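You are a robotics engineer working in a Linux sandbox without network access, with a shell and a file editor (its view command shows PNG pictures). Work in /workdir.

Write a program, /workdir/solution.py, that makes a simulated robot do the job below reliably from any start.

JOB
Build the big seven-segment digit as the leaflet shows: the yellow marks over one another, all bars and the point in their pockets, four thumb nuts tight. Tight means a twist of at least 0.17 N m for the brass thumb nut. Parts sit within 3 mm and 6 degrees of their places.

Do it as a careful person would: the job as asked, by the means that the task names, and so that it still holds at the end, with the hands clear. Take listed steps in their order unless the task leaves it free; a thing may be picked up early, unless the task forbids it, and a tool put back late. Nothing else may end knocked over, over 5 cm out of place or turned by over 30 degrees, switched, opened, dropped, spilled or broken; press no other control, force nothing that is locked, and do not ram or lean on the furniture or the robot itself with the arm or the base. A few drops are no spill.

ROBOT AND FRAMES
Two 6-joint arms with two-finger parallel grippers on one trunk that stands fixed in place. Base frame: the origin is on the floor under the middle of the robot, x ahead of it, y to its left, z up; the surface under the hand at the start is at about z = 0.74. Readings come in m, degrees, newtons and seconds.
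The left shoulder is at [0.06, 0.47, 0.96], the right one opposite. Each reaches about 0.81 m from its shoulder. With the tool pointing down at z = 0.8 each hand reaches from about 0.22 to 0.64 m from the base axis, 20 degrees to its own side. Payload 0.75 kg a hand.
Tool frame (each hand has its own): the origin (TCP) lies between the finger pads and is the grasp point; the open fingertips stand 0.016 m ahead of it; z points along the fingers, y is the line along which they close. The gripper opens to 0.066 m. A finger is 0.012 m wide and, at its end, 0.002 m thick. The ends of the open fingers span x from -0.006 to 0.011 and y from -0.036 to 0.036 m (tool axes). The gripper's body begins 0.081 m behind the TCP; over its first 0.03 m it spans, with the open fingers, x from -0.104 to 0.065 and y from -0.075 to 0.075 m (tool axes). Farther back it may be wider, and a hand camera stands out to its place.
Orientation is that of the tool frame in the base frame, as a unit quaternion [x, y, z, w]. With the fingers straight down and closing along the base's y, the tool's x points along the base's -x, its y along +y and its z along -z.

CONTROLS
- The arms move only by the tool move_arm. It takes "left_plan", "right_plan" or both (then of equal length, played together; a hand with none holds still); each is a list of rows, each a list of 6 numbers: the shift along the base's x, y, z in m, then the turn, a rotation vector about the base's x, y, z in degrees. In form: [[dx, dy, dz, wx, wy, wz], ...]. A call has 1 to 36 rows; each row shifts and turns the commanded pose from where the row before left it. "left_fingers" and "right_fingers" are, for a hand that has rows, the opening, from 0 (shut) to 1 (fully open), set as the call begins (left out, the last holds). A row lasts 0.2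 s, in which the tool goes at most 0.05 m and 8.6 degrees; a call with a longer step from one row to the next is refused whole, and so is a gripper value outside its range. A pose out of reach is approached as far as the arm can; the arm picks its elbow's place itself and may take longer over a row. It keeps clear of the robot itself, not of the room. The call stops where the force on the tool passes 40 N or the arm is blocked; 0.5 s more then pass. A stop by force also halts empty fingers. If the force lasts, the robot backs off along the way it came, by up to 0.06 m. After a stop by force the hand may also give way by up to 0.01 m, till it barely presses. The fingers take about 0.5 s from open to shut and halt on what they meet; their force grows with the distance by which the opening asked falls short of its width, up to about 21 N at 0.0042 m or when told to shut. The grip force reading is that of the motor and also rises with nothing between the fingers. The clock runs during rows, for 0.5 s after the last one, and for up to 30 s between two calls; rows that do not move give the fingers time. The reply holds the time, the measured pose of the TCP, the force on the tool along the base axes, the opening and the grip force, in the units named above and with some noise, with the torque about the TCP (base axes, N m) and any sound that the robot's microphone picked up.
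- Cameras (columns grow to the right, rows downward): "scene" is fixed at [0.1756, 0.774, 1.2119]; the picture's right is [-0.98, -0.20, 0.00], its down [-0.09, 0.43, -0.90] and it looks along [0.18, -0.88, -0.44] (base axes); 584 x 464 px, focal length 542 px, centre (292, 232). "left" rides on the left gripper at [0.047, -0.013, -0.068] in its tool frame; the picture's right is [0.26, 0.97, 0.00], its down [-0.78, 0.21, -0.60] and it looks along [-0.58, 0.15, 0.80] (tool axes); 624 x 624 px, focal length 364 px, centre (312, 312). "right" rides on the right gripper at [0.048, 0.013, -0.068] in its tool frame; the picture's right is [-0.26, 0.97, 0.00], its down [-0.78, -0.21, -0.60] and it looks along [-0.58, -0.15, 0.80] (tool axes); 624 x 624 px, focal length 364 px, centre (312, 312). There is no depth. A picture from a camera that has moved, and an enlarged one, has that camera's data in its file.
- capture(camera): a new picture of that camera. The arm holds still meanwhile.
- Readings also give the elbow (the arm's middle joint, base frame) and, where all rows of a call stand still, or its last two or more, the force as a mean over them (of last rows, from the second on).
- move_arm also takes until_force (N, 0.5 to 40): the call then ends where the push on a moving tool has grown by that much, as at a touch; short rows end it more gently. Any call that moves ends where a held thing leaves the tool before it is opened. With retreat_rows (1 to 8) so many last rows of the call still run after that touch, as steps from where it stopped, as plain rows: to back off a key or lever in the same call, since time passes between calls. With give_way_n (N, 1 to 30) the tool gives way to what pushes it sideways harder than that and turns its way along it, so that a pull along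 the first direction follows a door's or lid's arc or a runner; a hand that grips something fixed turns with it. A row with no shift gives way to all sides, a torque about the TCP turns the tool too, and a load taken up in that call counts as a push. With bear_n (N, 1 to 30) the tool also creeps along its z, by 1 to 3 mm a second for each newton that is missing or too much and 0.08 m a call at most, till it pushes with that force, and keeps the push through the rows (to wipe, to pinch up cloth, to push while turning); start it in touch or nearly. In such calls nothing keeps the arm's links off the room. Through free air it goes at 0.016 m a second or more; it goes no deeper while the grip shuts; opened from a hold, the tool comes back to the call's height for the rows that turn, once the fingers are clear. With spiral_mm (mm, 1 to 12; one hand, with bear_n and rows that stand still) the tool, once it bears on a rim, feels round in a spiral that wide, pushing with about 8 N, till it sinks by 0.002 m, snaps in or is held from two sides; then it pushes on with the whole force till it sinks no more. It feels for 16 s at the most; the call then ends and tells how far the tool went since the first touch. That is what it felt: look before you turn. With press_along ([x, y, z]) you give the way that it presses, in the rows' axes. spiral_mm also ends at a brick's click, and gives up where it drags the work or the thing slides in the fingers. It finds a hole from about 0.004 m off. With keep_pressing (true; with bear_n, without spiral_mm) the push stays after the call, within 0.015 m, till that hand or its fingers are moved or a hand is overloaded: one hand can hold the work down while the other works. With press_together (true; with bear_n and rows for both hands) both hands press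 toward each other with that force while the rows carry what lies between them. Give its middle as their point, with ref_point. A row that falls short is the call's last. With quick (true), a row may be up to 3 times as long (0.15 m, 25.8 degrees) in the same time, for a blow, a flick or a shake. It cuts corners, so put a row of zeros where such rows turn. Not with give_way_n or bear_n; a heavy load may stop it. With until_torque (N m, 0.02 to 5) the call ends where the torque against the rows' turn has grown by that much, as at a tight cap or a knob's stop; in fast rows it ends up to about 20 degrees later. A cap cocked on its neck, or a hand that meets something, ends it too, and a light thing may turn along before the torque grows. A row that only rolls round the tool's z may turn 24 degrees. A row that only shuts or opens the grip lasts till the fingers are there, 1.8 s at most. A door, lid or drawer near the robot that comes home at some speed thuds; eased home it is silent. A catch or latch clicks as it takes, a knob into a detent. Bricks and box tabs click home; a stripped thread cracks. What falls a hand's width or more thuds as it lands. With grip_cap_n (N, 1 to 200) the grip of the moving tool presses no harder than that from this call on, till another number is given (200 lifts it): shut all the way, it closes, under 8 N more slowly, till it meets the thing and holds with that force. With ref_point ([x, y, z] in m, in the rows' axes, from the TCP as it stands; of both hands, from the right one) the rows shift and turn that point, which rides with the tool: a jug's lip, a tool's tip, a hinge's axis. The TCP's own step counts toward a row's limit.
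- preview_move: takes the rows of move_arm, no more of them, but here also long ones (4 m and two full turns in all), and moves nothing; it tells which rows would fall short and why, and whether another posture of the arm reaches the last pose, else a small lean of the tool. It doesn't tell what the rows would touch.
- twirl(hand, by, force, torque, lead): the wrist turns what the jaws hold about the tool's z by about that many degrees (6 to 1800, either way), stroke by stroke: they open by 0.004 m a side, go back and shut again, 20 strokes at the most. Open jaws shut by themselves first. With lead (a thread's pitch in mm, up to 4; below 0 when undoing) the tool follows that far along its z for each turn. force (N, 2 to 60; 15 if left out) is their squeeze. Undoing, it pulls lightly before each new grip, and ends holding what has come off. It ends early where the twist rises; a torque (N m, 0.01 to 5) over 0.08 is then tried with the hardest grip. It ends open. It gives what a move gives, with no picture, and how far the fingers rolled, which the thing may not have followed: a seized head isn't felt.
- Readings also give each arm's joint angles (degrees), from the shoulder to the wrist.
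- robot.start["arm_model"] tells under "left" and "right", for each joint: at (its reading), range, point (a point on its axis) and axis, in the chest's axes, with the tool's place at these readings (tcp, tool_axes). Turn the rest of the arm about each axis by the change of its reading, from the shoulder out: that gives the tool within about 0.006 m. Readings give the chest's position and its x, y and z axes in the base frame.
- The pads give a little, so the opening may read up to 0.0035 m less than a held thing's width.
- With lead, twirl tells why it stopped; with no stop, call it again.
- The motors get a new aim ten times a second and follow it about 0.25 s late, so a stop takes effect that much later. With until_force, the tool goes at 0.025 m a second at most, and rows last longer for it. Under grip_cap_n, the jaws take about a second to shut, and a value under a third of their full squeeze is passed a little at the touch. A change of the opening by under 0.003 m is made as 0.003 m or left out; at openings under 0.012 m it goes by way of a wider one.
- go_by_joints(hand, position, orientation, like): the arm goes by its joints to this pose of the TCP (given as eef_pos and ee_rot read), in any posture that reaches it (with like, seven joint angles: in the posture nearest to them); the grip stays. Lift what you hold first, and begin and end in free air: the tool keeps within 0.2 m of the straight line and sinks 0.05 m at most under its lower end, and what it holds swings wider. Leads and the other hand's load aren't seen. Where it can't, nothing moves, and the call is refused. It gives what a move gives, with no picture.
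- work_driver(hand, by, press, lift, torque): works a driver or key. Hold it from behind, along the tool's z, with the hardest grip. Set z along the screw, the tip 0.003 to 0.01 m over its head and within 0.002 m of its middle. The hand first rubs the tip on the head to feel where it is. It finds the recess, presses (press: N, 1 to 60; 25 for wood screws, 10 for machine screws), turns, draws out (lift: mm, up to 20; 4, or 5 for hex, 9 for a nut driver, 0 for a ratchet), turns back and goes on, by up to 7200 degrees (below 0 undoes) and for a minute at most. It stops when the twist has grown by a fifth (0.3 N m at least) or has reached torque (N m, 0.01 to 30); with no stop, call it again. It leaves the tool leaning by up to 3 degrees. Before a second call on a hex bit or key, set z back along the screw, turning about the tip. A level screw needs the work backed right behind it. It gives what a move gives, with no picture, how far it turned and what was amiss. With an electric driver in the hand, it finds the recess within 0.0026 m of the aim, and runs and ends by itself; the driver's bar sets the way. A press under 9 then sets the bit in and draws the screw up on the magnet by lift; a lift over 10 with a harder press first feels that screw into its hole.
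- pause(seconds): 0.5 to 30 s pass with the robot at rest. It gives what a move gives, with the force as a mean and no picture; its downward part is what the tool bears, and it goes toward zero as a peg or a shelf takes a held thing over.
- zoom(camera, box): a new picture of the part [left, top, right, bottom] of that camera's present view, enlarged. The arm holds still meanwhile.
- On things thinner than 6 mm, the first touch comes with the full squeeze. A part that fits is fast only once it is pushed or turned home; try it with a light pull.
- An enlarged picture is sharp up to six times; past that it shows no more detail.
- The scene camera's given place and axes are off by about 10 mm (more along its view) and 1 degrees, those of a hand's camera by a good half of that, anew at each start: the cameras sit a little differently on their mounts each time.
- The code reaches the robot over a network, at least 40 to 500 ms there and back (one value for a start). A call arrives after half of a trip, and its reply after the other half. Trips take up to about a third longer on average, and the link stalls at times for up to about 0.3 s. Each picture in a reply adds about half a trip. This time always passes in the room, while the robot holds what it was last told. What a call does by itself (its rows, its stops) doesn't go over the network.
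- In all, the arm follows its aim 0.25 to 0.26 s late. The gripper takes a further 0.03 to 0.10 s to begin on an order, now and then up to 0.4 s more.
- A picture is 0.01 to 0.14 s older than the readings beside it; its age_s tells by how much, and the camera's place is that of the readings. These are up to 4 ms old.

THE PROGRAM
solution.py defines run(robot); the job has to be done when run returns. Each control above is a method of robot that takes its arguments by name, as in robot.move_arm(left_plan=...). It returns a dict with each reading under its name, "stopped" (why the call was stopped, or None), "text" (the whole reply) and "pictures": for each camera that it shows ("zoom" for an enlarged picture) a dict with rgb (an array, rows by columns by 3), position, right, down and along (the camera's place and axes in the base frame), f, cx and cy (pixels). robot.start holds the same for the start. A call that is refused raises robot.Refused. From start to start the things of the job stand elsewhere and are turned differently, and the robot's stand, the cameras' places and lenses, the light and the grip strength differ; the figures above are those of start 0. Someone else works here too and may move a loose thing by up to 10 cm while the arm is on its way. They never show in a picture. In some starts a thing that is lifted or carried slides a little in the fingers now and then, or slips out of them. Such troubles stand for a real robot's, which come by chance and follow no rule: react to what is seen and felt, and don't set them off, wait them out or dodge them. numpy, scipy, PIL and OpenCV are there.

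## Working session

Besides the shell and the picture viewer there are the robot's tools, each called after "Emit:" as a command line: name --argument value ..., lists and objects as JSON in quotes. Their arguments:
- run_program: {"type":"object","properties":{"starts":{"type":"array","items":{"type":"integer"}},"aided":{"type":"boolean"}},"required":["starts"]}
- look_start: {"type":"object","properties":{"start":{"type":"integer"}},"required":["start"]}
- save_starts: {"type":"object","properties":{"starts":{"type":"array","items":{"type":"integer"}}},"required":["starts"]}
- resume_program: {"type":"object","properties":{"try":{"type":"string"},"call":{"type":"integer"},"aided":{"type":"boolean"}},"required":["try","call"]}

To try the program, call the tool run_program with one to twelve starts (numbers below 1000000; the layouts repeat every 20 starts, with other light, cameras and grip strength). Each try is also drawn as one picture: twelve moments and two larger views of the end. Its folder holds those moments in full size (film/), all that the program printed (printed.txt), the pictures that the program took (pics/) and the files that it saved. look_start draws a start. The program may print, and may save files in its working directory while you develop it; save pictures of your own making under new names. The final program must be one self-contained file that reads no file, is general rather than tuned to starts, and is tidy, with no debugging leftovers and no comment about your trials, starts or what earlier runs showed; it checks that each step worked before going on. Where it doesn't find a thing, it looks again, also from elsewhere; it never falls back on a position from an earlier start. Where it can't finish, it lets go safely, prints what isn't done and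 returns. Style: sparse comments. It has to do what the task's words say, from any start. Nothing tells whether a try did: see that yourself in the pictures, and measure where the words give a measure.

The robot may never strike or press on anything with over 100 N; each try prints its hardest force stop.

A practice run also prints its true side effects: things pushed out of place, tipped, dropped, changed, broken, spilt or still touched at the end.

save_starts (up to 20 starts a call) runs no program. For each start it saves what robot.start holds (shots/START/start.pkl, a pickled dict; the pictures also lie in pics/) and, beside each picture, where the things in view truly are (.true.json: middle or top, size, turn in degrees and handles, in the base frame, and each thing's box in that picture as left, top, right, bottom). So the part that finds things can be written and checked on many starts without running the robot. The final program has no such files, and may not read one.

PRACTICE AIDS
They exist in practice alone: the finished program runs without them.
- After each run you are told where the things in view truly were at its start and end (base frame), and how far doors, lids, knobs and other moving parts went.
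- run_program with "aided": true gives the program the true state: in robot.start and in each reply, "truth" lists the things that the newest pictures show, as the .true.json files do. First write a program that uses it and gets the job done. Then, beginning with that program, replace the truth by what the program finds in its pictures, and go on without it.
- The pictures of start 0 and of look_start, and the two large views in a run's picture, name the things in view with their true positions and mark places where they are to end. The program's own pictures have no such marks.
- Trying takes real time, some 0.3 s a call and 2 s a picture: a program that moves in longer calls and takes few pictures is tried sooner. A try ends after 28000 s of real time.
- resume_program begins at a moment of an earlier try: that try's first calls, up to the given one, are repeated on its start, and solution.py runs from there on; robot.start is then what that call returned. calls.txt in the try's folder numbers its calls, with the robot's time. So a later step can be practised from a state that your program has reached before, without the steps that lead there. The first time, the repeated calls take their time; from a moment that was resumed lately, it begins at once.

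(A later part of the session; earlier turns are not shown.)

Emit:
run_program --starts '[200,202,203,204,210,215]' --aided true

```text
start 200: the program ran to its end; ended at 3226 s after 1537 calls; force stops 0; side effects: none; picture: runs/032_start200/film.png
truly, at the start (base frame, m): green lamp board middle [0.385, 0.075, 0.765], turned -90.0 degrees; black reflector middle [0.385, -0.235, 0.759], turned -90.0 degrees; red decimal point middle [0.452, -0.435, 0.76], turned 37.0 degrees; red segment bar middle [0.295, -0.345, 0.76], turned -90.0 degrees; red segment bar middle [0.295, -0.42, 0.76], turned -90.0 degrees; red segment bar middle [0.347, -0.345, 0.76], turned -90.0 degrees; red segment bar middle [0.347, -0.42, 0.76], turned -90.0 degrees; red segment bar middle [0.399, -0.345, 0.76], turned -90.0 degrees; red segment bar middle [0.399, -0.42, 0.76], turned -90.0 degrees; red segment bar middle [0.451, -0.345, 0.76], turned -90.0 degrees; white spacer middle [0.385, 0.21, 0.759], turned -107.0 degrees; white spacer middle [0.445, 0.201, 0.759], turned 56.0 degrees; white spacer middle [0.338, 0.251, 0.759], turned -104.0 degrees; white spacer middle [0.269, 0.297, 0.759], turned -108.0 degrees; brass thumb nut middle [0.293, 0.231, 0.756], turned 104.0 degrees; brass thumb nut middle [0.31, 0.321, 0.747], turned -73.0 degrees
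truly, at the end (base frame, m): green lamp board middle [0.384, -0.079, 0.789], turned -91.0 degrees; black reflector middle [0.384, -0.079, 0.793], turned -91.0 degrees; red decimal point middle [0.327, -0.126, 0.794], turned 20.0 degrees; red segment bar middle [0.328, -0.078, 0.794], turned -91.0 degrees; red segment bar middle [0.355, -0.107, 0.794], turned 179.0 degrees; red segment bar middle [0.384, -0.079, 0.794], turned -91.0 degrees; red segment bar middle [0.357, -0.051, 0.794], turned 179.0 degrees; red segment bar middle [0.412, -0.052, 0.794], turned 179.0 degrees; red segment bar middle [0.411, -0.108, 0.794], turned 179.0 degrees; red segment bar middle [0.44, -0.08, 0.794], turned -91.0 degrees; white spacer middle [0.478, -0.033, 0.771], turned -37.0 degrees; white spacer middle [0.293, -0.029, 0.771], turned -120.0 degrees; brass thumb nut middle [0.476, -0.129, 0.811], turned 61.0 degrees; brass thumb nut middle [0.292, -0.125, 0.811], turned 90.0 degrees; brass thumb nut middle [0.294, -0.029, 0.811], turned 105.0 degrees; brass thumb nut middle [0.478, -0.033, 0.811], turned 131.0 degrees
TROUBLE the right arm stopped (stopped in row 8 (right hand): the held thing left the tool; the commanded pose is now the measured one) c373
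TROUBLE the bar is not where it was c453
TROUBLE the nut has moved c1367
LEFT []

start 202: the program ran to its end; ended at 703 s after 432 calls; force stops 0; side effects: bd spacer is still touched; picture: runs/032_start202/film.png
truly, at the start (base frame, m): green lamp board middle [0.385, 0.075, 0.765], turned -90.0 degrees; black reflector middle [0.385, -0.235, 0.759], turned -90.0 degrees; red decimal point middle [0.478, -0.373, 0.76], turned 87.0 degrees; red segment bar middle [0.295, -0.345, 0.76], turned -90.0 degrees; red segment bar middle [0.295, -0.42, 0.76], turned -90.0 degrees; red segment bar middle [0.347, -0.345, 0.76], turned -90.0 degrees; red segment bar middle [0.347, -0.42, 0.76], turned -90.0 degrees; red segment bar middle [0.399, -0.345, 0.76], turned -90.0 degrees; red segment bar middle [0.482, -0.431, 0.76], turned -140.0 degrees; red segment bar middle [0.451, -0.345, 0.76], turned -90.0 degrees; white spacer middle [0.341, 0.25, 0.759], turned 137.0 degrees; white spacer middle [0.374, 0.169, 0.759], turned 19.0 degrees; white spacer middle [0.342, 0.203, 0.759], turned -98.0 degrees; white spacer middle [0.476, 0.317, 0.747], turned -177.0 degrees; brass thumb nut middle [0.281, 0.242, 0.756], turned -95.0 degrees; brass thumb nut middle [0.354, 0.308, 0.752], turned 155.0 degrees
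truly, at the end (base frame, m): green lamp board middle [0.385, 0.075, 0.765], turned -90.0 degrees; black reflector middle [0.385, -0.235, 0.759], turned -90.0 degrees; red segment bar middle [0.295, -0.345, 0.76], turned -90.0 degrees; red segment bar middle [0.295, -0.42, 0.76], turned -90.0 degrees; red segment bar middle [0.347, -0.345, 0.76], turned -90.0 degrees; red segment bar middle [0.347, -0.42, 0.76], turned -90.0 degrees; red segment bar middle [0.399, -0.345, 0.76], turned -90.0 degrees; red segment bar middle [0.482, -0.431, 0.76], turned -140.0 degrees; red segment bar middle [0.451, -0.345, 0.76], turned -90.0 degrees; white spacer middle [0.293, -0.033, 0.771], turned 140.0 degrees; white spacer middle [0.477, -0.032, 0.771], turned 65.0 degrees; white spacer middle [0.478, -0.128, 0.771], turned -71.0 degrees; white spacer middle [0.241, 0.442, 0.986], turned 143.0 degrees; brass thumb nut middle [0.281, 0.242, 0.756], turned -95.0 degrees; brass thumb nut middle [0.354, 0.308, 0.751], turned 155.0 degrees; brass thumb nut middle [0.419, 0.284, 0.756], turned -42.0 degrees
TROUBLE the spacer does not go down c428
TROUBLE there is no place to put the spacer down c429
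TROUBLE there is no place to put the spacer down c430
TROUBLE there is no place to put the spacer down c430
TROUBLE there is no place to put the spacer down c430
TROUBLE there is no place to put the spacer down c430
TROUBLE there is no place to put the spacer down c430
TROUBLE there is no place to put the spacer down c430
TROUBLE there is no place to put the spacer down c430
TROUBLE there is no place to put the spacer down c430
TROUBLE there is no place to put the spacer down c430
TROUBLE there is no place to put the spacer down c430
TROUBLE there is no place to put the spacer down c430
GAVE UP there is no place to put the spacer down
LEFT ['the four spacers', 'the lamp board', 'the reflector', 'the cross bars', 'the upright bars and the point', 'the four tight nuts']

start 203: the program ran to its end; ended at 8594 s after 5305 calls; force stops 2, the hardest at 40 N; side effects: bd nut is still touched; picture: runs/032_start203/film.png
truly, at the start (base frame, m): green lamp board middle [0.485, 0.125, 0.765], turned -90.0 degrees; black reflector middle [0.485, -0.185, 0.759], turned -90.0 degrees; red decimal point middle [0.573, -0.393, 0.76], turned 62.0 degrees; red segment bar middle [0.395, -0.295, 0.76], turned -90.0 degrees; red segment bar middle [0.398, -0.383, 0.76], turned -54.0 degrees; red segment bar middle [0.447, -0.295, 0.76], turned -90.0 degrees; red segment bar middle [0.442, -0.384, 0.76], turned -87.0 degrees; red segment bar middle [0.499, -0.295, 0.76], turned -90.0 degrees; red segment bar middle [0.499, -0.37, 0.76], turned -90.0 degrees; red segment bar middle [0.567, -0.3, 0.76], turned -74.0 degrees; white spacer middle [0.491, 0.252, 0.759], turned -47.0 degrees; white spacer middle [0.447, 0.278, 0.759], turned 3.0 degrees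; white spacer middle [0.403, 0.337, 0.759], turned -86.0 degrees; white spacer middle [0.572, 0.28, 0.759], turned -56.0 degrees; brass thumb nut middle [0.449, 0.342, 0.756], turned 27.0 degrees; brass thumb nut middle [0.549, 0.358, 0.751], turned 147.0 degrees
truly, at the end (base frame, m): green lamp board middle [0.301, 0.123, 0.789], turned -88.0 degrees; black reflector middle [0.3, 0.124, 0.793], turned -89.0 degrees; red decimal point middle [0.245, 0.075, 0.794], turned 7.0 degrees; red segment bar middle [0.244, 0.122, 0.794], turned 92.0 degrees; red segment bar middle [0.273, 0.095, 0.794], turned 1.0 degrees; red segment bar middle [0.3, 0.124, 0.794], turned -89.0 degrees; red segment bar middle [0.272, 0.151, 0.794], turned 1.0 degrees; red segment bar middle [0.356, 0.125, 0.794], turned -89.0 degrees; red segment bar middle [0.329, 0.097, 0.794], turned -179.0 degrees; red segment bar middle [0.328, 0.152, 0.794], turned -179.0 degrees; white spacer middle [0.21, 0.073, 0.771], turned -52.0 degrees; white spacer middle [0.394, 0.078, 0.771], turned 83.0 degrees; brass thumb nut middle [0.21, 0.073, 0.811], turned -152.0 degrees; brass thumb nut middle [0.207, 0.169, 0.811], turned -15.0 degrees; brass thumb nut middle [0.391, 0.173, 0.811], turned -119.0 degrees; brass thumb nut middle [0.393, 0.077, 0.811], turned 47.0 degrees
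TROUBLE the base has moved c1162
TROUBLE the nut does not go down c1514
TROUBLE the left arm stopped (stopped in row 2 (left hand): the held thing left the tool; the commanded pose is now the measured one) c1518
TROUBLE the right arm stopped (stopped in row 2 (right hand): the held thing left the tool; the commanded pose is now the measured one) c1752
TROUBLE the nut does not go down c2260
TROUBLE the nut does not go down c2664
TROUBLE the nut does not go down c3080
TROUBLE the nut does not go down c3724
TROUBLE the nut does not go down c4108
TROUBLE the nut does not go down c4533
TROUBLE the left arm cannot reach that far c4725
TROUBLE the left arm stopped (stopped in row 11 (left hand): the force on the tool passed its limit at 40 N (the readings are from after the stop); the commanded pose is now the measured one) c4727
TROUBLE the nut slipped out c4731
TROUBLE the left arm stopped (stopped in row 4 (left hand): the arm was blocked; the commanded pose is now the measured one) c4763
TROUBLE the left arm stopped (stopped in row 23 (left hand): the held thing left the tool; the commanded pose is now the measured one) c4766
TROUBLE the nut is not where it was c4779
TROUBLE the nut has moved c4807
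TROUBLE the nut has moved c4826
TROUBLE the left arm stopped (stopped in row 21 (left hand): the held thing left the tool; the commanded pose is now the measured one) c4856
TROUBLE the nut cannot be brought to its place c4874
TROUBLE no nut can be brought to its place c4884
TROUBLE the nut has moved c4899
TROUBLE the nut does not go down c5304
GAVE UP the nut does not go down
LEFT ['the four tight nuts']

start 204: the program ran to its end; ended at 4680 s after 1406 calls; force stops 0; side effects: none; picture: runs/032_start204/film.png
truly, at the start (base frame, m): green lamp board middle [0.404, 0.122, 0.764], turned 92.0 degrees; black reflector middle [0.485, -0.185, 0.759], turned -90.0 degrees; red decimal point middle [0.551, -0.37, 0.76], turned 90.0 degrees; red segment bar middle [0.395, -0.295, 0.76], turned -90.0 degrees; red segment bar middle [0.395, -0.37, 0.76], turned -90.0 degrees; red segment bar middle [0.447, -0.295, 0.76], turned -90.0 degrees; red segment bar middle [0.449, -0.384, 0.76], turned 127.0 degrees; red segment bar middle [0.499, -0.295, 0.76], turned -90.0 degrees; red segment bar middle [0.499, -0.37, 0.76], turned -90.0 degrees; red segment bar middle [0.55, -0.326, 0.76], turned -179.0 degrees; white spacer middle [0.401, 0.232, 0.759], turned 90.0 degrees; white spacer middle [0.456, 0.374, 0.75], turned 0.0 degrees; white spacer middle [0.517, 0.37, 0.747], turned 180.0 degrees; white spacer middle [0.569, 0.232, 0.759], turned 90.0 degrees; brass thumb nut middle [0.407, 0.349, 0.756], turned 136.0 degrees; brass thumb nut middle [0.514, 0.311, 0.756], turned -29.0 degrees
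truly, at the end (base frame, m): green lamp board middle [0.404, 0.122, 0.764], turned 92.0 degrees; black reflector middle [0.485, -0.185, 0.759], turned -90.0 degrees; red decimal point middle [0.551, -0.37, 0.76], turned 90.0 degrees; red segment bar middle [0.395, -0.295, 0.76], turned -90.0 degrees; red segment bar middle [0.395, -0.37, 0.76], turned -90.0 degrees; red segment bar middle [0.449, -0.384, 0.76], turned 127.0 degrees; red segment bar middle [0.499, -0.37, 0.76], turned -90.0 degrees; red segment bar middle [0.55, -0.326, 0.76], turned -179.0 degrees; white spacer middle [0.451, -0.006, 0.771], turned -3.0 degrees; white spacer middle [0.394, 0.018, 0.771], turned -157.0 degrees; white spacer middle [0.435, 0.013, 0.768], turned -89.0 degrees; white spacer middle [0.577, 0.018, 0.771], turned 16.0 degrees; brass thumb nut middle [0.407, 0.349, 0.756], turned 136.0 degrees; brass thumb nut middle [0.514, 0.311, 0.756], turned -29.0 degrees; brass thumb nut middle [0.507, 0.235, 0.756], turned -154.0 degrees; brass thumb nut middle [0.569, 0.3, 0.756], turned 90.0 degrees
TROUBLE the spacer is not where it was c128
TROUBLE the spacer does not go down c199
TROUBLE the spacer does not go down c230
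TROUBLE the spacer is not where it was c329
TROUBLE no spacer can be brought to its place c506
TROUBLE the spacer is not where it was c560
TROUBLE the spacer is not where it was c580
TROUBLE no spacer can be brought to its place c750
TROUBLE the spacer is not where it was c778
TROUBLE the spacer is not where it was c837
TROUBLE the spacer is not where it was c896
TROUBLE the spacer is not where it was c922
TROUBLE no spacer can be brought to its place c1076
TROUBLE no spacer can be brought to its place c1227
TROUBLE the spacer is not where it was c1250
TROUBLE no spacer can be brought to its place c1404
GAVE UP no spacer can be brought to its place
LEFT ['the four spacers', 'the lamp board', 'the reflector', 'the cross bars', 'the upright bars and the point', 'the four tight nuts']

start 210: the program ran to its end; ended at 4122 s after 1786 calls; force stops 0; side effects: none; picture: runs/032_start210/film.png
truly, at the start (base frame, m): green lamp board middle [0.51, 0.083, 0.765], turned -84.0 degrees; black reflector middle [0.535, -0.235, 0.759], turned -90.0 degrees; red decimal point middle [0.634, -0.411, 0.76], turned 12.0 degrees; red segment bar middle [0.445, -0.345, 0.76], turned -90.0 degrees; red segment bar middle [0.445, -0.42, 0.76], turned -90.0 degrees; red segment bar middle [0.497, -0.345, 0.76], turned -90.0 degrees; red segment bar middle [0.497, -0.42, 0.76], turned -90.0 degrees; red segment bar middle [0.549, -0.345, 0.76], turned -90.0 degrees; red segment bar middle [0.549, -0.42, 0.76], turned -90.0 degrees; red segment bar middle [0.628, -0.358, 0.76], turned 18.0 degrees; white spacer middle [0.528, 0.264, 0.759], turned 93.0 degrees; white spacer middle [0.518, 0.215, 0.759], turned -173.0 degrees; white spacer middle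 [0.598, 0.208, 0.759], turned -32.0 degrees; white spacer middle [0.42, 0.188, 0.759], turned 147.0 degrees; brass thumb nut middle [0.43, 0.298, 0.756], turned -16.0 degrees; brass thumb nut middle [0.594, 0.308, 0.751], turned -4.0 degrees
truly, at the end (base frame, m): green lamp board middle [0.526, -0.081, 0.789], turned -92.0 degrees; black reflector middle [0.526, -0.08, 0.793], turned -92.0 degrees; red decimal point middle [0.469, -0.126, 0.794], turned 130.0 degrees; red segment bar middle [0.47, -0.079, 0.794], turned 88.0 degrees; red segment bar middle [0.497, -0.108, 0.794], turned -2.0 degrees; red segment bar middle [0.526, -0.081, 0.794], turned -92.0 degrees; red segment bar middle [0.499, -0.052, 0.794], turned 178.0 degrees; red segment bar middle [0.582, -0.082, 0.794], turned -92.0 degrees; red segment bar middle [0.555, -0.054, 0.794], turned -2.0 degrees; red segment bar middle [0.553, -0.109, 0.794], turned -2.0 degrees; brass thumb nut middle [0.617, -0.131, 0.811], turned -41.0 degrees; brass thumb nut middle [0.433, -0.125, 0.811], turned -173.0 degrees; brass thumb nut middle [0.436, -0.029, 0.811], turned -157.0 degrees; brass thumb nut middle [0.62, -0.035, 0.811], turned 115.0 degrees
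TROUBLE the right arm cannot reach that far c208
TROUBLE the spacer has slid too far in the fingers c212
LEFT []

start 215: the program ran to its end; ended at 2717 s after 938 calls; force stops 0; side effects: none; picture: runs/032_start215/film.png
truly, at the start (base frame, m): green lamp board middle [0.485, 0.075, 0.765], turned -90.0 degrees; black reflector middle [0.453, -0.225, 0.759], turned 85.0 degrees; red decimal point middle [0.57, -0.421, 0.76], turned -55.0 degrees; red segment bar middle [0.395, -0.345, 0.76], turned -90.0 degrees; red segment bar middle [0.395, -0.42, 0.76], turned -90.0 degrees; red segment bar middle [0.447, -0.345, 0.76], turned -90.0 degrees; red segment bar middle [0.447, -0.42, 0.76], turned -90.0 degrees; red segment bar middle [0.48, -0.346, 0.76], turned -78.0 degrees; red segment bar middle [0.499, -0.42, 0.76], turned -90.0 degrees; red segment bar middle [0.551, -0.345, 0.76], turned -90.0 degrees; white spacer middle [0.542, 0.31, 0.75], turned 2.0 degrees; white spacer middle [0.42, 0.16, 0.759], turned 118.0 degrees; white spacer middle [0.491, 0.321, 0.75], turned 52.0 degrees; white spacer middle [0.583, 0.162, 0.759], turned 20.0 degrees; brass thumb nut middle [0.39, 0.265, 0.756], turned -126.0 degrees; brass thumb nut middle [0.468, 0.224, 0.756], turned -68.0 degrees
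truly, at the end (base frame, m): green lamp board middle [0.485, 0.075, 0.765], turned -90.0 degrees; black reflector middle [0.453, -0.225, 0.759], turned 85.0 degrees; red decimal point middle [0.57, -0.421, 0.76], turned -55.0 degrees; red segment bar middle [0.395, -0.345, 0.76], turned -90.0 degrees; red segment bar middle [0.395, -0.42, 0.76], turned -90.0 degrees; red segment bar middle [0.447, -0.345, 0.76], turned -90.0 degrees; red segment bar middle [0.447, -0.42, 0.76], turned -90.0 degrees; red segment bar middle [0.48, -0.346, 0.76], turned -78.0 degrees; red segment bar middle [0.499, -0.42, 0.76], turned -90.0 degrees; red segment bar middle [0.551, -0.345, 0.76], turned -90.0 degrees; white spacer middle [0.393, -0.032, 0.771], turned 48.0 degrees; white spacer middle [0.578, -0.127, 0.771], turned -154.0 degrees; white spacer middle [0.546, 0.381, 0.75], turned 57.0 degrees; white spacer middle [0.577, -0.031, 0.771], turned 56.0 degrees; brass thumb nut middle [0.39, 0.265, 0.756], turned -126.0 degrees; brass thumb nut middle [0.468, 0.224, 0.756], turned -68.0 degrees
TROUBLE the spacer is not where it was c232
TROUBLE the spacer is not where it was c243
TROUBLE the spacer is not where it was c308
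TROUBLE the spacer is not where it was c325
TROUBLE no spacer can be brought to its place c481
TROUBLE no spacer can be brought to its place c621
TROUBLE the spacer is not where it was c635
TROUBLE the spacer is not where it was c659
TROUBLE the spacer is not where it was c676
TROUBLE no spacer can be brought to its place c832
TROUBLE the spacer is not where it was c860
TROUBLE the spacer is not where it was c871
TROUBLE the spacer is not where it was c888
TROUBLE the spacer is not where it was c919
TROUBLE the spacer is not where it was c936
GAVE UP the spacer is not where it was
LEFT ['the four spacers', 'the lamp board', 'the reflector', 'the cross bars', 'the upright bars and the point', 'the four tight nuts']
```

```bash
cd /workdir
for d in runs/032_*; do echo $d $(ls $d/pics | grep -c png) pics; stat -c '%y %n' $d/* | cut -c12-19,36- | sed "s#$d/##" | tr '\n' ' '; echo; done; head -5 runs/032_start200/calls.txt
```

```text
runs/032_start200 249 pics
00:00:00 calls.txt 19:01:46 film 00:00:00 film.png 19:01:04 log.pkl 19:01:04 out.txt 19:00:58 pics 19:01:04 printed.txt 17:50:14 solution.py 17:52:32 step0.ck 17:59:48 step1.ck 18:01:05 step2.ck 18:02:41 step3.ck 18:05:58 step4.ck 18:10:13 step5.ck 
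runs/032_start202 59 pics
00:00:00 calls.txt 18:03:25 film 00:00:00 film.png 18:03:02 log.pkl 18:03:02 out.txt 18:02:27 pics 18:03:02 printed.txt 17:50:28 solution.py 17:52:35 step0.ck 
runs/032_start203 371 pics
00:00:00 calls.txt 22:19:56 film 00:00:00 film.png 22:16:42 log.pkl 22:16:41 out.txt 22:16:21 pics 22:16:41 printed.txt 17:50:15 solution.py 17:52:27 step0.ck 18:11:10 step1.ck 18:12:26 step2.ck 18:13:26 step3.ck 18:15:51 step4.ck 18:21:10 step5.ck 
runs/032_start204 406 pics
00:00:00 calls.txt 18:42:25 film 00:00:00 film.png 18:41:26 log.pkl 18:41:26 out.txt 18:41:20 pics 18:41:26 printed.txt 17:50:14 solution.py 17:52:30 step0.ck 
runs/032_start210 250 pics
00:00:00 calls.txt 19:32:03 film 00:00:00 film.png 19:30:58 log.pkl 19:30:58 out.txt 19:30:49 pics 19:30:58 printed.txt 17:50:29 solution.py 17:52:45 step0.ck 18:01:19 step1.ck 18:02:55 step2.ck 18:03:56 step3.ck 18:06:46 step4.ck 18:12:03 step5.ck 
runs/032_start215 268 pics
00:00:00 calls.txt 18:20:41 film 00:00:00 film.png 18:19:58 log.pkl 18:19:58 out.txt 18:19:51 pics 18:19:58 printed.txt 17:50:14 solution.py 17:52:12 step0.ck 
1 0.9 s go_by_joints
2 2.0 s go_by_joints
3 10.1 s move_arm
4 11.4 s move_arm
5 16.6 s move_arm
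```

```bash
cd /workdir && cut -c1-330 runs/032_start200/out.txt | head -120
```

```text
calibration left 22 1.5 2.8
calibration right 19 1.0 3.7
checkpoint step0 call 57

spacer [92.0, 48.0] c61 left final 1.8 tilt 0 30,30 pick s0.90 [0.2 -0.2 -0.0 0.2 0.1 -0.1] err [0.5 -0.7 0.7 -0.5 -0.0 -0.4] w13.2/26
  grip s0.80 n50 [0.5 -0.0 0.1 0.1 0.4 -0.1] base s0.92 n114 [-0.0 0.6 0.4 -0.2 0.1 0.0] ||in [-0.3 0.2 -0.1 0.1 -0.1 0.4]  grip s0.50 n18 [-0.1 -0.3 -0.1 -0.7 12.4 0.6] off [-0.1 0.4 -0.2 -11.2 -5.3 0.5] 
  again  grip s0.74 n45 [-0.6 0.4 0.8 0.7 -13.3 -0.5] base s0.91 n104 [0.2 -0.1 -0.1 0.1 0.0 -0.1] ||in [0.2 -0.1 -0.7 0.2 -0.1 0.1]  grip s0.46 n20 [0.7 -0.1 -1.0 1.9 2.6 -1.1] off [0.8 -1.0 -1.2 -1.0 -3.4 0.0] sits s0.81 n60 [0.4 0.4 0.2 -0.1 -0.1 0.0] 
spacer [92.0, -48.0] c136 left relay 3.1 tilt 0 0,0 pick s0.88 [-0.3 -0.5 -0.0 0.0 0.1 0.3] err [-0.4 -0.1 -0.5 -0.3 0.0 0.1] w13.6/26
  grip s0.90 n62 [0.8 -0.0 -1.2 0.1 -0.2 -0.1] in [0.2 -0.3 -0.8 -0.3 -0.3 0.1]  grip s0.88 n61 [0.0 0.0 -0.1 -0.0 -0.1 -0.1] off [0.2 -0.3 -0.9 -0.4 -0.3 0.0] 
spacer [92.0, -48.0] c163 right final 0.1 tilt 0 8,7 pick s0.99 [-0.1 -0.1 -0.2 -0.0 -0.1 0.1] err [0.0 -0.1 -0.4 0.3 -0.2 -0.2] w13.2/26
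  grip s0.87 n49 [-0.8 -0.2 -0.1 -0.0 0.5 0.0] base s0.86 n94 [-0.2 -0.6 -0.1 0.2 -0.1 0.1] ||in [0.2 0.5 -1.1 0.4 -0.5 -0.2]  grip s0.52 n21 [-0.1 -0.0 0.1 0.2 -0.3 -0.0] off [0.1 0.4 -1.0 0.2 -0.2 -0.2] sits s0.78 n54 [-0.5 0.1 0.4 -0.2 -0.1 -0.0] 
spacer [-92.0, 48.0] c210 left final 0.0 tilt 0 0,0 pick s0.84 [0.4 -0.1 0.3 -0.1 0.4 0.2] err [0.5 -0.3 0.5 -0.3 -0.1 0.1] w14.0/26
  grip s0.82 n57 [1.1 0.1 -0.1 -0.4 0.3 -0.0] base s0.86 n152 [-0.4 -0.6 0.1 -0.2 0.1 -0.1] [0.5 -0.6,1.1][0.4 -0.5,2.3][0.4 -0.2,1.6][0.4 -0.9,1.9][0.3 -1.2,1.2][0.3 -0.2,1.5]||in [-0.5 -0.7 -0.6 -0.4 -0.1 -0.2]  grip s0.63 n31 [0.0 -0.0 0.1 0.1 0.8 -0.0] off [-0.6 -0.7 -0.5 -0.7 0.7 -0.2] sits s0.65 n43 [-0.2 0.2 0.3 -0.1 0.2 
spacer [-92.0, -48.0] c284 left final 1.0 tilt 0 22,23 pick s0.84 [-0.5 -0.7 -0.1 0.2 0.2 0.0] err [0.8 -1.0 1.0 -0.4 -0.2 -0.1] w13.6/26
  grip s0.83 n56 [0.9 -0.0 -1.1 0.1 0.2 -0.1] base s0.94 n143 [1.0 -0.1 0.2 0.1 -0.1 -0.0] ||in [-0.3 0.3 -1.2 -0.1 -0.2 -0.3]  grip s0.27 n12 [0.3 0.1 -0.0 -0.4 0.1 0.2] off [-0.2 -0.0 -1.1 -0.4 0.1 -0.3] sits s0.84 n56 [0.4 -0.1 0.8 -0.1 0.1 0.0] checkpoint step1 call 314

lamp board [0.0, 0.0] c318 right final 0.7 tilt 0 15,15 base s0.88 n159 [-0.8 0.7 -0.4 0.2 0.2 -0.1] pick s0.97 [0.4 -0.2 -0.2 -0.1 -0.2 0.0] err [-0.6 -1.2 -0.8 0.1 -0.0 -0.4] w13.6/26
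  grip s0.92 n151 [0.5 -0.3 0.0 -0.4 0.2 0.2]   grip s0.92 n152 [0.0 -0.0 0.0 0.1 0.0 -0.1] base s0.00 n0 [0.0 0.0 -0.2 -0.1 -0.1 0.0] |  grip s0.92 n149 [0.0 -0.0 -0.0 0.0 0.0 -0.1] |  grip s0.94 n151 [0.0 -0.0 0.1 0.2 0.1 0.0] in [0.4 -0.3 -0.7 -0.0 0.1 -0.3]  grip s0.94 n151 [0.0 -0.0 -0.0 0.0 -0.1 -0.0] off [0.5 -0.4 -0.7 0.

reflector [0.0, 0.0] c360 right final 0.0 tilt 0 0,0 base s0.95 n314 [-0.3 -0.2 0.1 -0.1 -0.2 0.4] pick s0.99 [0.5 -0.0 0.1 -0.0 -0.0 -0.0] err [0.7 0.6 0.6 0.3 -0.3 0.4] w21.6/26

TROUBLE the right arm stopped (stopped in row 8 (right hand): the held thing left the tool; the commanded pose is now the measured one) c373
base s0.84 n360 [-0.0 0.0 0.1 -0.0 -0.0 0.0] 
reflector [0.0, 0.0] c382 right final 1.1 tilt 0 7,7 base s0.95 n303 [0.4 -0.0 0.2 -0.0 -0.1 -0.0] pick s1.00 [0.1 0.1 0.1 -0.1 -0.1 -0.1] err [-0.6 -0.7 0.2 0.1 -0.1 0.0] w21.6/26
  grip s0.98 n176 [0.4 -0.3 0.2 0.2 0.1 -0.1]   grip s0.97 n175 [0.0 0.0 0.0 -0.0 0.0 -0.0] base s0.00 n0 [0.0 -0.0 -0.3 0.0 0.1 0.0] |  grip s0.98 n177 [0.0 -0.0 -0.0 0.0 -0.0 0.0] |  grip s0.98 n175 [-0.0 -0.0 -0.0 -0.1 -0.1 0.1] in [-1.3 -0.0 -0.4 0.3 -0.2 -0.0]  grip s0.99 n178 [0.0 -0.0 -0.2 0.1 -0.1 -0.0] off [-1.3 0.0 -0.

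bar [56.0, 0.0] c422 right final 0.0 tilt 0 0,0 pick s0.97 [0.2 -0.3 0.2 -0.4 -0.5 0.0] err [0.2 0.5 0.2 -0.1 -0.0 0.5] w12.8/26
  grip s0.94 n54 [0.1 -0.3 -1.1 -0.0 0.6 -0.1] base s0.95 n224 [0.7 0.3 0.3 -0.0 -0.0 0.0] |in [0.5 0.7 -0.4 0.9 -0.4 0.2]  grip s0.90 n38 [-0.1 -0.4 0.1 1.0 -0.4 -0.1] off [0.2 0.5 -0.3 0.6 0.6 0.1] sits s0.95 n67 [-0.8 -0.5 -0.1 0.3 0.1 0.4] 
TROUBLE the bar is not where it was c453
base s0.84 n408 [-0.0 0.2 0.5 -0.0 -0.0 -0.0] 
bar [0.0, 0.0] c460 right final 0.5 tilt 0 0,0 pick s0.98 [0.2 0.0 -0.6 -0.8 -0.7 0.4] err [1.1 0.1 1.2 0.0 -0.7 0.2] w12.8/26
  grip s0.85 n52 [0.9 -0.1 -1.0 -0.6 0.7 0.1] base s0.99 n231 [-0.1 -0.1 0.1 0.0 0.0 -0.0] |in [-0.2 -1.0 -0.7 0.2 0.0 -0.2]  grip s0.97 n38 [-1.0 -0.1 0.8 -0.6 -2.0 -0.6] off [-0.0 -0.0 0.1 2.3 0.6 -0.8] sits s0.94 n66 [0.1 -0.0 -0.3 -0.3 -0.4 0.8] 
bar [-56.0, 0.0] c491 right final 0.4 tilt 0 0,0 pick s0.99 [0.2 -0.3 0.2 -0.1 -1.0 0.0] err [0.1 0.8 1.2 0.3 -0.4 0.4] w12.8/26
  grip s0.94 n41 [-0.1 -1.1 0.0 2.0 -0.5 -0.0] base s0.96 n218 [0.4 0.1 -0.3 -0.0 -0.0 0.2] |in [-0.3 0.4 -0.3 0.6 -0.4 0.1]  grip s0.83 n32 [-0.0 -0.1 -0.2 0.2 -0.1 0.1] off [-0.5 0.4 -0.4 0.5 -0.2 0.2] sits s0.93 n65 [-0.3 -0.3 -0.2 0.1 0.2 0.4] checkpoint step4 call 515

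bar [28.0, 28.0] c519 right final 0.0 tilt 0 0,0 pick s0.98 [0.1 0.1 0.4 -0.2 0.1 -0.1] err [0.1 -0.1 0.6 -0.1 -0.5 -0.2] w12.8/26
  grip s0.95 n43 [0.6 -0.5 -0.3 0.3 -0.1 -0.0] base s0.99 n150 [-0.5 -0.2 0.2 -0.0 0.0 -0.2] |in [0.2 0.7 -0.2 0.9 -0.5 -0.1]  grip s0.79 n31 [-0.1 0.0 0.2 -0.2 -1.0 -0.2] off [0.2 0.7 -0.0 0.7 0.4 -0.3] sits s0.87 n61 [-0.0 -0.5 -0.3 0.5 -0.1 0.2] 
bar [28.0, -28.0] c548 right final 0.0 tilt 0 0,0 pick s0.98 [0.3 -0.3 0.3 -0.3 -0.5 0.1] err [-0.8 -0.2 0.2 -0.3 -0.0 -0.4] w12.8/26
  grip s0.96 n58 [0.6 -0.2 -0.6 -0.7 -0.2 -0.2] base s0.95 n133 [-0.1 -0.5 -0.3 0.0 0.0 -0.1] |in [-0.0 -0.1 -0.3 0.3 -0.2 0.0]  grip s0.92 n41 [0.3 0.2 -0.3 -0.5 0.1 -0.2] off [0.3 -0.3 -0.6 -0.2 -0.4 -0.1] sits s0.85 n59 [-0.4 -0.1 -0.2 0.1 -0.1 -0.1] 
bar [-28.0, 28.0] c579 right final 0.4 tilt 0 0,0 pick s0.98 [0.3 -0.6 0.3 -0.2 -0.6 0.1] err [0.3 0.1 -0.2 -0.1 -0.3 -0.3] w12.8/26
  grip s0.89 n40 [0.1 -0.7 -1.2 1.4 0.8 0.5] base s0.98 n131 [-0.2 0.2 0.2 -0.0 -0.0 -0.0] |in [0.2 -0.2 -1.1 0.5 -0.6 -0.0]  grip s0.86 n36 [-0.2 -0.2 0.7 -0.2 0.0 0.1] off [0.0 0.1 -0.4 0.3 -0.6 0.1] sits s0.80 n56 [0.1 0.3 -0.4 0.2 0.0 0.7] 
bar [-28.0, -28.0] c605 right final 0.4 tilt 0 0,0 pick s0.99 [0.2 -0.2 0.5 -0.1 -0.8 0.2] err [0.6 -0.1 1.5 0.0 -0.5 0.4] w12.8/26
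  grip s0.96 n55 [-0.3 -0.4 -0.4 -0.1 -0.1 -0.4] base s0.87 n120 [0.1 0.3 -0.1 0.0 0.0 -0.0] |in [0.3 0.5 -1.1 0.7 -0.6 -0.1]  grip s0.88 n39 [0.4 0.2 -0.3 -0.6 0.4 0.0] off [0.7 0.3 -1.4 0.1 -1.0 -0.0] sits s0.86 n60 [-0.4 -0.2 -0.2 0.3 -0.2 0.0] 
point [-56.0, -48.0] c634 right final 0.0 tilt 0 0,0 pick s0.90 [0.2 0.0 0.5 -0.1 -0.4 -0.3] err [0.8 0.6 0.6 -0.0 -0.4 0.2] w12.4/26
  grip s0.77 n32 [-0.3 -0.6 0.6 -0.9 1.6 0.0] base s0.81 n136 [-0.1 -0.4 0.2 0.0 0.1 -0.0] |in [-1.0 -0.1 -0.0 0.5 -0.4 0.3]  grip s0.90 n28 [0.3 0.2 -0.6 -0.0 0.2 -0.0] off [-0.6 -0.1 -0.6 0.6 -0.6 0.3] sits s0.83 n40 [-0.2 0.3 -0.4 -0.2 0.4 0.0] checkpoint step5 call 662

nut [92.0, 48.0] c667 left final 1.4 tilt 0 22,22 pick s0.98 [0.3 0.6 -0.0 0.2 0.2 0.4] err [1.8 -0.2 2.4 -0.2 -0.5 0.6] w22.4/26
  grip s0.94 n81 [0.9 0.0 -0.4 -0.6 1.5 -0.7] base s0.84 n100 [0.4 0.9 -0.4 0.1 -0.0 0.0] [-0.1 -1.7,2.0][-0.2 -1.4,1.9][-0.3 -2.0,1.7][-1.5 -0.8,1.1]|in [-0.5 -0.6 0.2 -0.5 -0.1 -0.9]  grip s0.91 n78 [0.3 -0.2 -0.6 0.2 -0.3 -1.3] off [-0.0 -0.8 -0.2 0.1 -0.4 -2.0] sits s0.84 n92 [0.5 0.5 0.2 -0.0 0.2 6.3] strokes right -15.0 12
base s0.89 n35 [0.5 -0.3 -0.2 -0.3 0.1 0.3] nut s0.87 ['[-0.3', '-0.4', '1.2'] z61.2 
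   0 [-1.3 -0.4 -2.3 -0.2 0.4 -0.2] tw 0.13 w24.0 [0.0 -0.4 0.9 -0.4 -0.0 -0.2] [-3.9 -6.1  0. ] 
   120 [-1.1 -0.7 -1.6 -0.4 0.6 0.1] tw 0.13 w22.0 [-0.4 -0.4 1.7 -0.3 -0.2 -0.1] [-4.8 -7.4 -0.2] nut s0.89 ['[-0.2', '0.2', '-0.0'] z60.5 []
   240 [-1.2 -0.6 -2.2 -0.5 0.6 0.1] tw 0.03 w23.2 [-0.7 0.0 0.1 -0.2 -0.2 0.2] [-2.3 -1.9  3.6] 
   360 [-1.8 -1.9 -2.3 -0.5 0.6 -0.1] tw 0.09 w24.0 [-1.1 -0.1 -0.6 -0.4 0.3 0.2] [-4.1 -6.8  0.7] nut s0.89 ['[-0.1', '0.2', '-0.2'] z59.6 []
   480 [-1.8 -1.4 -0.2 -0.4 0.5 -0.1] tw 0.10 w22.4 [-1.0 0.4 1.4 -0.3 0.2 0.3] [-3.8 -5.5 -0.1] 
   600 [-1.1 -1.6 -2.1 -0.4 0.6 -0.1] tw 0.09 w22.4 [0.2 0.1 0.3 -0.2 0.1 0.1] [-4.4 -6.2  0.1] nut s0.92 ['[-0.3', '-0.0', '0.0'] z59.0 []
   720 [-0.1 -0.5 -1.7 -0.0 0.5 -0.0] tw 0.12 w24.0 [-1.6 0.3 -1.7 -0.4 0.3 0.1] [-4.7 -6.4  0.3] 
   840 [-0.3 0.3 -2.1 -0.1 0.2 0.0] tw 0.10 w22.4 [0.1 -0.3 -0.6 -0.3 -0.1 -0.0] [-4.7 -7.5 -0.3] nut s0.88 ['[0.0', '-0.1', '0.2'] z58.5 []
   960 [-0.9 -0.1 -1.6 -0.1 0.5 0.2] tw 0.09 w22.4 [-0.1 -0.1 -1.8 -0.2 -0.0 -0.1] [-6.5 -8.6  0.3] 
   1080 [-0.7 -0.8 -1.5 -0.2 0.5 -0.3] tw 0.13 w24.0 [-1.2 0.2 -0.3 -0.2 0.0 0.1] [-4.5 -6.   0.2] nut s0.92 ['[-0.1', '0.2', '0.0'] z57.8 []
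   1200 [-0.5 -0.5 -1.1 0.2 0.2 -0.1] tw 0.11 w22.4 [-0.6 0.1 -1.0 -0.4 0.1 0.1] [-4.9 -6.8  0.1] 
   1320 [-1.0 -1.1 -2.3 -0.3 0.5 0.0] tw 0.11 w22.4 [-0.5 0.1 -1.0 -0.1 -0.1 0.1] [-5.8 -7.3  0.3] nut s0.91 ['[-0.1', '-0.2', '0.0'] z57.2 []
   1440 [-0.6 -0.7 -1.5 -0.1 0.4 0.2] tw 0.12 w24.0 [-1.7 0.2 -1.3 -0.3 0.2 0.4] [-4.8 -7.3  0.4] 
   1560 [-1.3 -1.2 -2.2 -0.3 0.6 -0.2] tw 0.09 w22.4 [-0.7 -0.1 -0.4 -0.2 -0.2 0.2] [-5.9 -7.9  0.7] nut s0.87 ['[-0.0', '-0.0', '-0.0'] z56.5 []
   1680 [-1.0 -1.5 -1.8 -0.3 0.5 -0.0] tw 0.13 w22.4 [0.3 0.0 0.5 -0.0 0.0 0.1] [-4.5 -6.3 -1.1] 
   1800 [0.4 0.0 0.3 0.1 0.2 0.1] tw 0.15 w24.0 [0.1 -0.1 0.2 -0.1 -0.0 0.1] [-4.8 -6.1 -0.2] nut s0.86 ['[-0.2', '0.1', '-0.2'] z55.8 []idle 0.02

   1872 [0.2 -0.1 -1.3 -0.1 -0.1 -0.2] tw 0.05 w24.0 [-0.5 0.2 -1.3 -0.0 -0.0 0.2] [-4.  -5.5  0.4] nut s0.90 ['[0.1', '-0.4', '0.4'] z56.1 []
   1902 [-1.3 -0.5 -2.2 -0.1 0.3 -0.3] tw 0.10 w22.4 [0.3 0.4 -0.6 0.1 -0.2 0.1] [-1.1 -3.   2.1] nut s0.91 ['[-0.1', '-0.0', '0.1'] z56.1 []
   1932 [-0.5 -0.1 -1.9 -0.1 0.3 0.1] tw 0.05 w22.4 [-0.2 0.5 -1.3 -0.0 -0.2 0.2] [-5.4 -7.6  1.5] nut s0.91 ['[-0.1', '0.2', '-0.3'] z55.8 []
   1962 [-0.3 0.1 -1.6 0.2 0.3 -0.2] tw 0.06 w24.0 [-1.0 -0.3 -1.6 0.0 -0.1 0.2] [-0.6 -0.8  5.4] nut s0.88 ['[0.3', '-0.0', '0.0'] z55.7 []
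   1992 [-0.2 0.4 -1.3 -0.0 0.0 -0.1] tw 0.07 w22.4 [0.2 0.2 -1.3 0.1 -0.1 -0.1] [-2.4 -4.   3.5] nut s0.91 ['[-0.1', '0.1', '-0.0'] z55.6 []
   2022 [-0.5 0.2 -1.1 -0.2 -0.0 -0.2] tw 0.04 w22.4 [0.1 0.7 -0.8 -0.0 -0.2 0.3] [-1.7 -3.9  2.4] nut s0.88 ['[0.4', '0.1', '-0.6'] z55.0 []
   2052 [-0.6 0.1 -1.4 -0.0 0.0 -0.1] tw 0.04 w24.0 [-0.5 -0.1 -1.4 -0.1 -0.2 -0.0] [-5.  -6.8  1.1] nut s0.88 ['[-0.3', '-0.1', '0.3'] z55.2 []
   2082 [-0.9 -0.1 -2.1 -0.2 0.3 0.1] tw 0.12 w22.4 [0.9 0.6 -0.7 0.2 -0.1 -0.0] [-5.7 -7.3  2.2] nut s0.92 ['[-0.2', '-0.0', '0.2'] z55.3 []
   2112 [-1.3 -1.1 -1.8 -0.1 0.3 -0.2] tw 0.16 w22.4 [0.4 1.1 -0.2 0.1 -0.4 0.2] [-3.  -3.7  3.6] nut s0.89 ['[0.1', '0.0', '-0.1'] z55.1 []
   2142 [-0.4 -0.6 -1.7 0.0 0.3 -0.4] tw 0.25 w22.0 [-0.4 0.0 -1.4 -0.1 -0.1 -0.5] [-5.2 -6.5  0.9] nut s0.88 ['[0.4', '0.1', '-0.2'] z54.9 []
   2172 [-0.1 0.1 -1.0 -0.1 0.1 -0.2] tw 0.07 w22.8 [-0.7 -0.6 -1.2 -0.2 0.1 0.1] [-2.5 -2.8 -0.5] nut s0.85 ['[-0.0', '0.0', '0.3'] z55.1 []
   2202 [-0.8 0.2 -1.3 0.1 0.4 -0.0] tw 0.27 w22.0 [3.6 2.6 -1.3 0.7 -0.6 -0.4] [-12.1 -13.7   6.1] nut s0.85 ['[-0.2', '-0.0', '0.1'] z55.1 []
   2232 [-0.3 -0.3 -1.3 0.1 0.1 -0.2] tw 0.17 w22.4 [2.6 2.0 -1.2 0.5 -0.5 -0.2] [-10.1 -12.5   5.6] nut s0.87 ['[0.0', '0.1', '0.2'] z55.2 []
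   2262 [-0.4 0.3 -1.7 0.2 0.1 -0.2] tw 0.20 w22.4 [2.9 2.3 -1.6 0.5 -0.8 -0.1] [-10.5 -11.5   3.9] nut s0.89 ['[-0.0', '0.0', '0.1'] z55.2 []
   2292 [-0.6 -0.3 -2.0 0.1 0.2 -0.3] tw 0.18 w21.6 [3.5 2.9 -0.0 0.7 -0.6 -0.1] [ -9.6 -10.    6. ] nut s0.89 ['[-0.0', '0.1', '-0.0'] z55.1 []
   2322 [-1.4 -0.2 -1.3 -0.2 0.4 0.0] tw 0.22 w22.0 [2.7 2.2 -0.2 0.6 -0.5 0.0] [-7.  -7.1  7.7] nut s0.89 ['[0.0', '0.0', '0.2'] z55.2 []
   2352 [-1.7 0.2 -2.2 -0.2 0.4 -0.1] tw 0.17 w21.2 [3.4 2.9 0.7 0.7 -0.6 -0.2] [-10.3 -11.6   4.8] nut s0.91 ['[0.3', '0.0', '0.1'] z55.2 []
   2382 [-0.8 0.5 -1.5 0.1 0.2 -0.2] tw 0.21 w22.0 [3.1 2.5 -1.4 0.6 -0.6 -0.1] [-8.1 -9.6  8.1] nut s0.90 ['[-0.2', '0.1', '0.0'] z55.1 []
   2412 [-0.4 0.6 -1.0 0.1 0.0 0.1] tw 0.12 w22.4 [2.6 2.2 -0.7 0.5 -0.4 -0.0] [ -9.  -10.1   3.1] nut s0.90 ['[0.1', '0.1', '0.2'] z55.3 []
   2442 [-0.4 0.2 -1.3 -0.1 -0.1 -0.2] tw 0.16 w22.4 [2.7 2.4 -0.8 0.5 -0.5 0.0] [ -9.4 -10.9   4.1] nut s0.90 ['[0.1', '-0.1', '-0.2'] z54.9 []
   2472 [-0.4 0.5 -0.9 -0.1 0.0 0.1] tw 0.16 w21.6 [3.2 2.7 -0.6 0.5 -0.7 0.0] [-5.  -7.3  7.2] nut s0.90 ['[0.0', '-0.1', '0.3'] z55.2 []
   2502 [-0.3 0.3 -1.5 -0.0 0.0 -0.2] tw 0.15 w22.4 [2.6 2.1 -1.3 0.4 -0.6 0.1] [ -9.4 -10.2   4.8] nut s0.90 ['[0.0', '0.1', '0.1'] z55.2 []
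   2532 [0.0 0.4 -1.3 -0.0 0.1 0.1] tw 0.17 w22.4 [2.7 2.3 -1.0 0.4 -0.7 0.0] [ -9.2 -11.5   5.4] nut s0.90 ['[0.0', '-0.0', '0.0'] z55.2 []
   2562 [-1.3 -0.4 -1.8 -0.2 0.5 0.1] tw 0.21 w21.6 [3.4 2.3 -0.1 0.6 -0.6 -0.1] [ -8.9 -10.    5.8] nut s0.90 ['[-0.1', '0.2', '0.1'] z55.2 []
   2592 [-0.6 0.4 -0.7 -0.0 0.1 0.0] tw 0.16 w22.4 [2.5 2.1 -0.7 0.3 -0.6 -0.1] [-7.3 -9.4  6.1] nut s0.90 ['[-0.0', '-0.1', '0.2'] z55.3 []
   2622 [-0.8 0.6 -1.0 -0.0 0.1 -0.2] tw 0.10 w22.0 [2.7 2.2 -0.7 0.7 -0.7 -0.2] [ -9.9 -10.6   3.1] nut s0.91 ['[0.1', '0.2', '-0.2'] z55.1 []
   2652 [-1.1 0.5 -1.1 0.0 0.3 0.1] tw 0.10 w22.8 [2.1 1.7 -1.0 0.4 -0.6 0.2] [ -8.9 -10.3   3.2] nut s0.89 ['[0.1', '-0.1', '0.1'] z55.1 []
   2682 [-0.4 -0.0 -1.7 0.1 0.1 -0.3] tw 0.17 w22.8 [2.2 1.8 -1.6 0.4 -0.6 0.1] [ -8.1 -10.6   5.3] nut s0.89 ['[-0.0', '-0.0', '0.2'] z55.2 []base s0.91 n33 [-0.5 1.1 0.1 0.2 -0.1 -0.2] nut s0.87 ['[0.4', '-0.5', '-0.1'] z55.4 firm 0

nut [92.0, -48.0] c1001 left relay 2.5 tilt 0 0,0 pick s0.85 [0.1 -0.5 -0.3 -0.2 -0.0 -0.1] err [0.5 -0.1 -0.6 -0.4 -0.5 0.3] w24.0/26
  grip s0.99 n91 [0.3 0.1 -0.4 -0.3 0.0 -0.2] in [0.1 0.5 -1.0 0.0 -0.3 0.5]  grip s0.98 n82 [0.2 -0.1 -0.2 0.1 0.1 -0.2] off [0.0 0.6 -1.2 0.1 -0.2 0.4] 
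nut [92.0, -48.0] c1025 right final 0.0 tilt 0 0,0 pick s0.95 [0.6 0.2 -0.0 -0.1 -0.4 -0.1] err [0.2 0.3 0.1 0.3 -0.4 0.1] w22.4/26
  grip s0.93 n80 [0.5 -0.3 0.8 0.5 0.9 -2.2] base s0.77 n52 [-0.4 -0.1 0.4 -0.0 -0.1 -0.1] |in [-0.7 0.6 -0.7 0.5 -0.2 0.0]  grip s0.87 n74 [-0.1 -0.0 0.1 0.2 0.1 -1.9] off [-0.8 0.5 -0.6 0.7 -0.1 -1.8] sits s0.85 n90 [0.4 -0.1 0.6 0.1 0.0 4.9] strokes right 0.0 300.0 142.5
base s0.96 n48 [-0.1 -0.0 0.2 -0.0 0.0 -0.1] nut s0.87 ['[0.5', '0.3', '0.3'] z61.7 
   0 [-0.3 0.4 1.4 0.0 0.0 -0.1] tw 0.07 w22.4 [0.1 1.3 1.1 0.1 -0.1 0.2] [-0.5  0.4  0.1] nut s0.95 ['[0.4', '-0.8', '-0.0'] z60.8 [(139.0, 0.816)]
   300 [1.4 1.2 1.1 0.2 -0.3 0.3] tw 0.03 w24.0 [0.0 0.2 0.4 -0.0 0.0 0.2] [1.5 1.2 1. ] nut s0.95 ['[-0.0', '-0.1', '0.1'] z60.1 [(-161.0, 0.815)]
   600 [0.5 -0.5 0.1 -0.1 -0.0 -0.0] tw 0.05 w23.6 [0.4 0.3 -0.2 0.0 -0.0 -0.0] [-3.4 -2.4 -0.4] nut s0.94 ['[0.0', '-0.0', '-0.1'] z59.2 [(-100.0, 0.814)]
   900 [0.9 0.2 -0.8 0.0 -0.2 -0.1] tw 0.08 w22.4 [0.4 0.2 -0.9 -0.0 0.0 0.1] [1.4 1.2 0.2] nut s0.94 ['[0.0', '-0.1', '-0.0'] z58.3 [(-40.0, 0.813)]
   1200 [-0.1 -0.7 -0.9 -0.2 0.1 -0.0] tw 0.07 w24.0 [-0.0 -0.6 -1.1 -0.1 0.2 -0.1] [-1.4 -1.8 -0.4] nut s0.93 ['[-0.0', '0.1', '-0.1'] z57.4 [(20.0, 0.813)]
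   1500 [-0.0 -0.6 -1.4 -0.2 0.1 -0.2] tw 0.05 w23.6 [-0.1 -0.2 -1.5 -0.1 0.2 -0.0] [-2.5 -1.8 -0.4] nut s0.94 ['[0.2', '-0.1', '-0.0'] z56.6 [(81.0, 0.812)]
   1800 [1.1 -1.0 -2.0 -0.2 -0.1 -0.2] tw 0.07 w22.4 [0.4 -0.4 -1.2 -0.0 0.0 0.1] [ 0.2  1.  -0.5] idle 0.06

   1872 [0.4 -0.1 -0.7 0.0 0.0 0.1] tw 0.13 w23.2 [0.6 -0.2 -0.7 0.0 -0.1 0.3] [-2.  -1.4  0.2] nut s0.83 ['[-0.6', '-0.1', '0.1'] z56.4 [(-24.0, 0.811)]
   1902 [1.3 0.8 0.7 0.2 -0.3 0.1] tw 0.05 w24.0 [0.8 0.4 0.4 0.1 -0.2 0.1] [-0.3  0.1  0.8] nut s0.84 ['[-0.3', '-0.0', '-0.1'] z56.2 [(-54.0, 0.811)]
   1932 [-0.3 0.3 0.2 0.1 0.1 0.1] tw 0.05 w22.4 [0.1 -0.2 0.2 -0.0 0.0 0.1] [ 1.6  1.2 -0.5] nut s0.83 ['[0.1', '0.1', '-0.0'] z56.1 [(-84.0, 0.811)]
   1962 [0.1 0.3 -0.5 0.1 0.0 0.1] tw 0.08 w22.8 [0.9 0.8 -0.3 0.1 -0.2 -0.0] [-3.4 -3.5  0.8] nut s0.84 ['[-0.1', '-0.0', '0.1'] z56.1 [(-116.0, 0.811)]
   1992 [-0.6 0.0 -0.4 -0.1 0.2 -0.1] tw 0.09 w24.0 [-0.4 -0.2 -0.5 -0.1 0.2 -0.1] [-2.9 -2.1  0.3] nut s0.83 ['[0.0', '0.0', '-0.2'] z55.8 [(-146.0, 0.811)]
   2022 [-0.2 -0.3 -0.8 -0.1 0.1 0.0] tw 0.05 w22.4 [-0.1 -0.2 -0.8 0.0 0.0 -0.1] [ 0.9  1.2 -0.7] nut s0.85 ['[-0.1', '-0.0', '0.1'] z55.8 [(-173.0, 0.811)]
   2052 [-0.3 -0.5 0.3 -0.2 0.2 -0.4] tw 0.12 w22.4 [0.6 0.4 0.5 0.1 -0.2 -0.1] [ 1.4 -0.4  0. ] nut s0.81 ['[-0.0', '0.1', '0.0'] z55.7 [(152.0, 0.811)]
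   2082 [-1.1 0.4 0.4 0.0 0.2 0.3] tw 0.09 w24.0 [-0.4 -0.0 0.3 0.0 0.2 -0.2] [4.4 3.7 0.9] nut s0.82 ['[0.1', '-0.1', '-0.0'] z55.6 [(122.0, 0.811)]
   2112 [-0.9 0.0 -0.2 0.0 0.3 -0.0] tw 0.10 w22.4 [0.2 -0.1 -0.2 -0.1 -0.1 -0.0] [-1.4 -1.2  0.3] nut s0.85 ['[0.1', '-0.1', '0.3'] z55.8 [(97.0, 0.811)]
   2142 [-0.2 -0.4 -0.6 -0.0 0.1 -0.1] tw 0.40 w22.8 [0.4 0.4 -0.3 0.2 0.0 -0.6] [-0.2 -1.5  2. ] nut s0.86 ['[-0.1', '0.2', '-0.1'] z55.6 [(65.0, 0.811)]
   2172 [-0.4 -0.8 -1.5 -0.2 0.2 -0.1] tw 0.45 w22.4 [-1.1 -0.2 -1.3 -0.0 0.4 -0.7] [2.5 1.8 1.9] nut s0.83 ['[0.1', '0.1', '-0.5'] z55.1 [(61.0, 0.811)]base s0.95 n51 [0.0 -0.6 -0.0 0.0 0.1 -0.2] nut s0.85 ['[0.3', '1.1', '-0.2'] z55.2 firm 2
```

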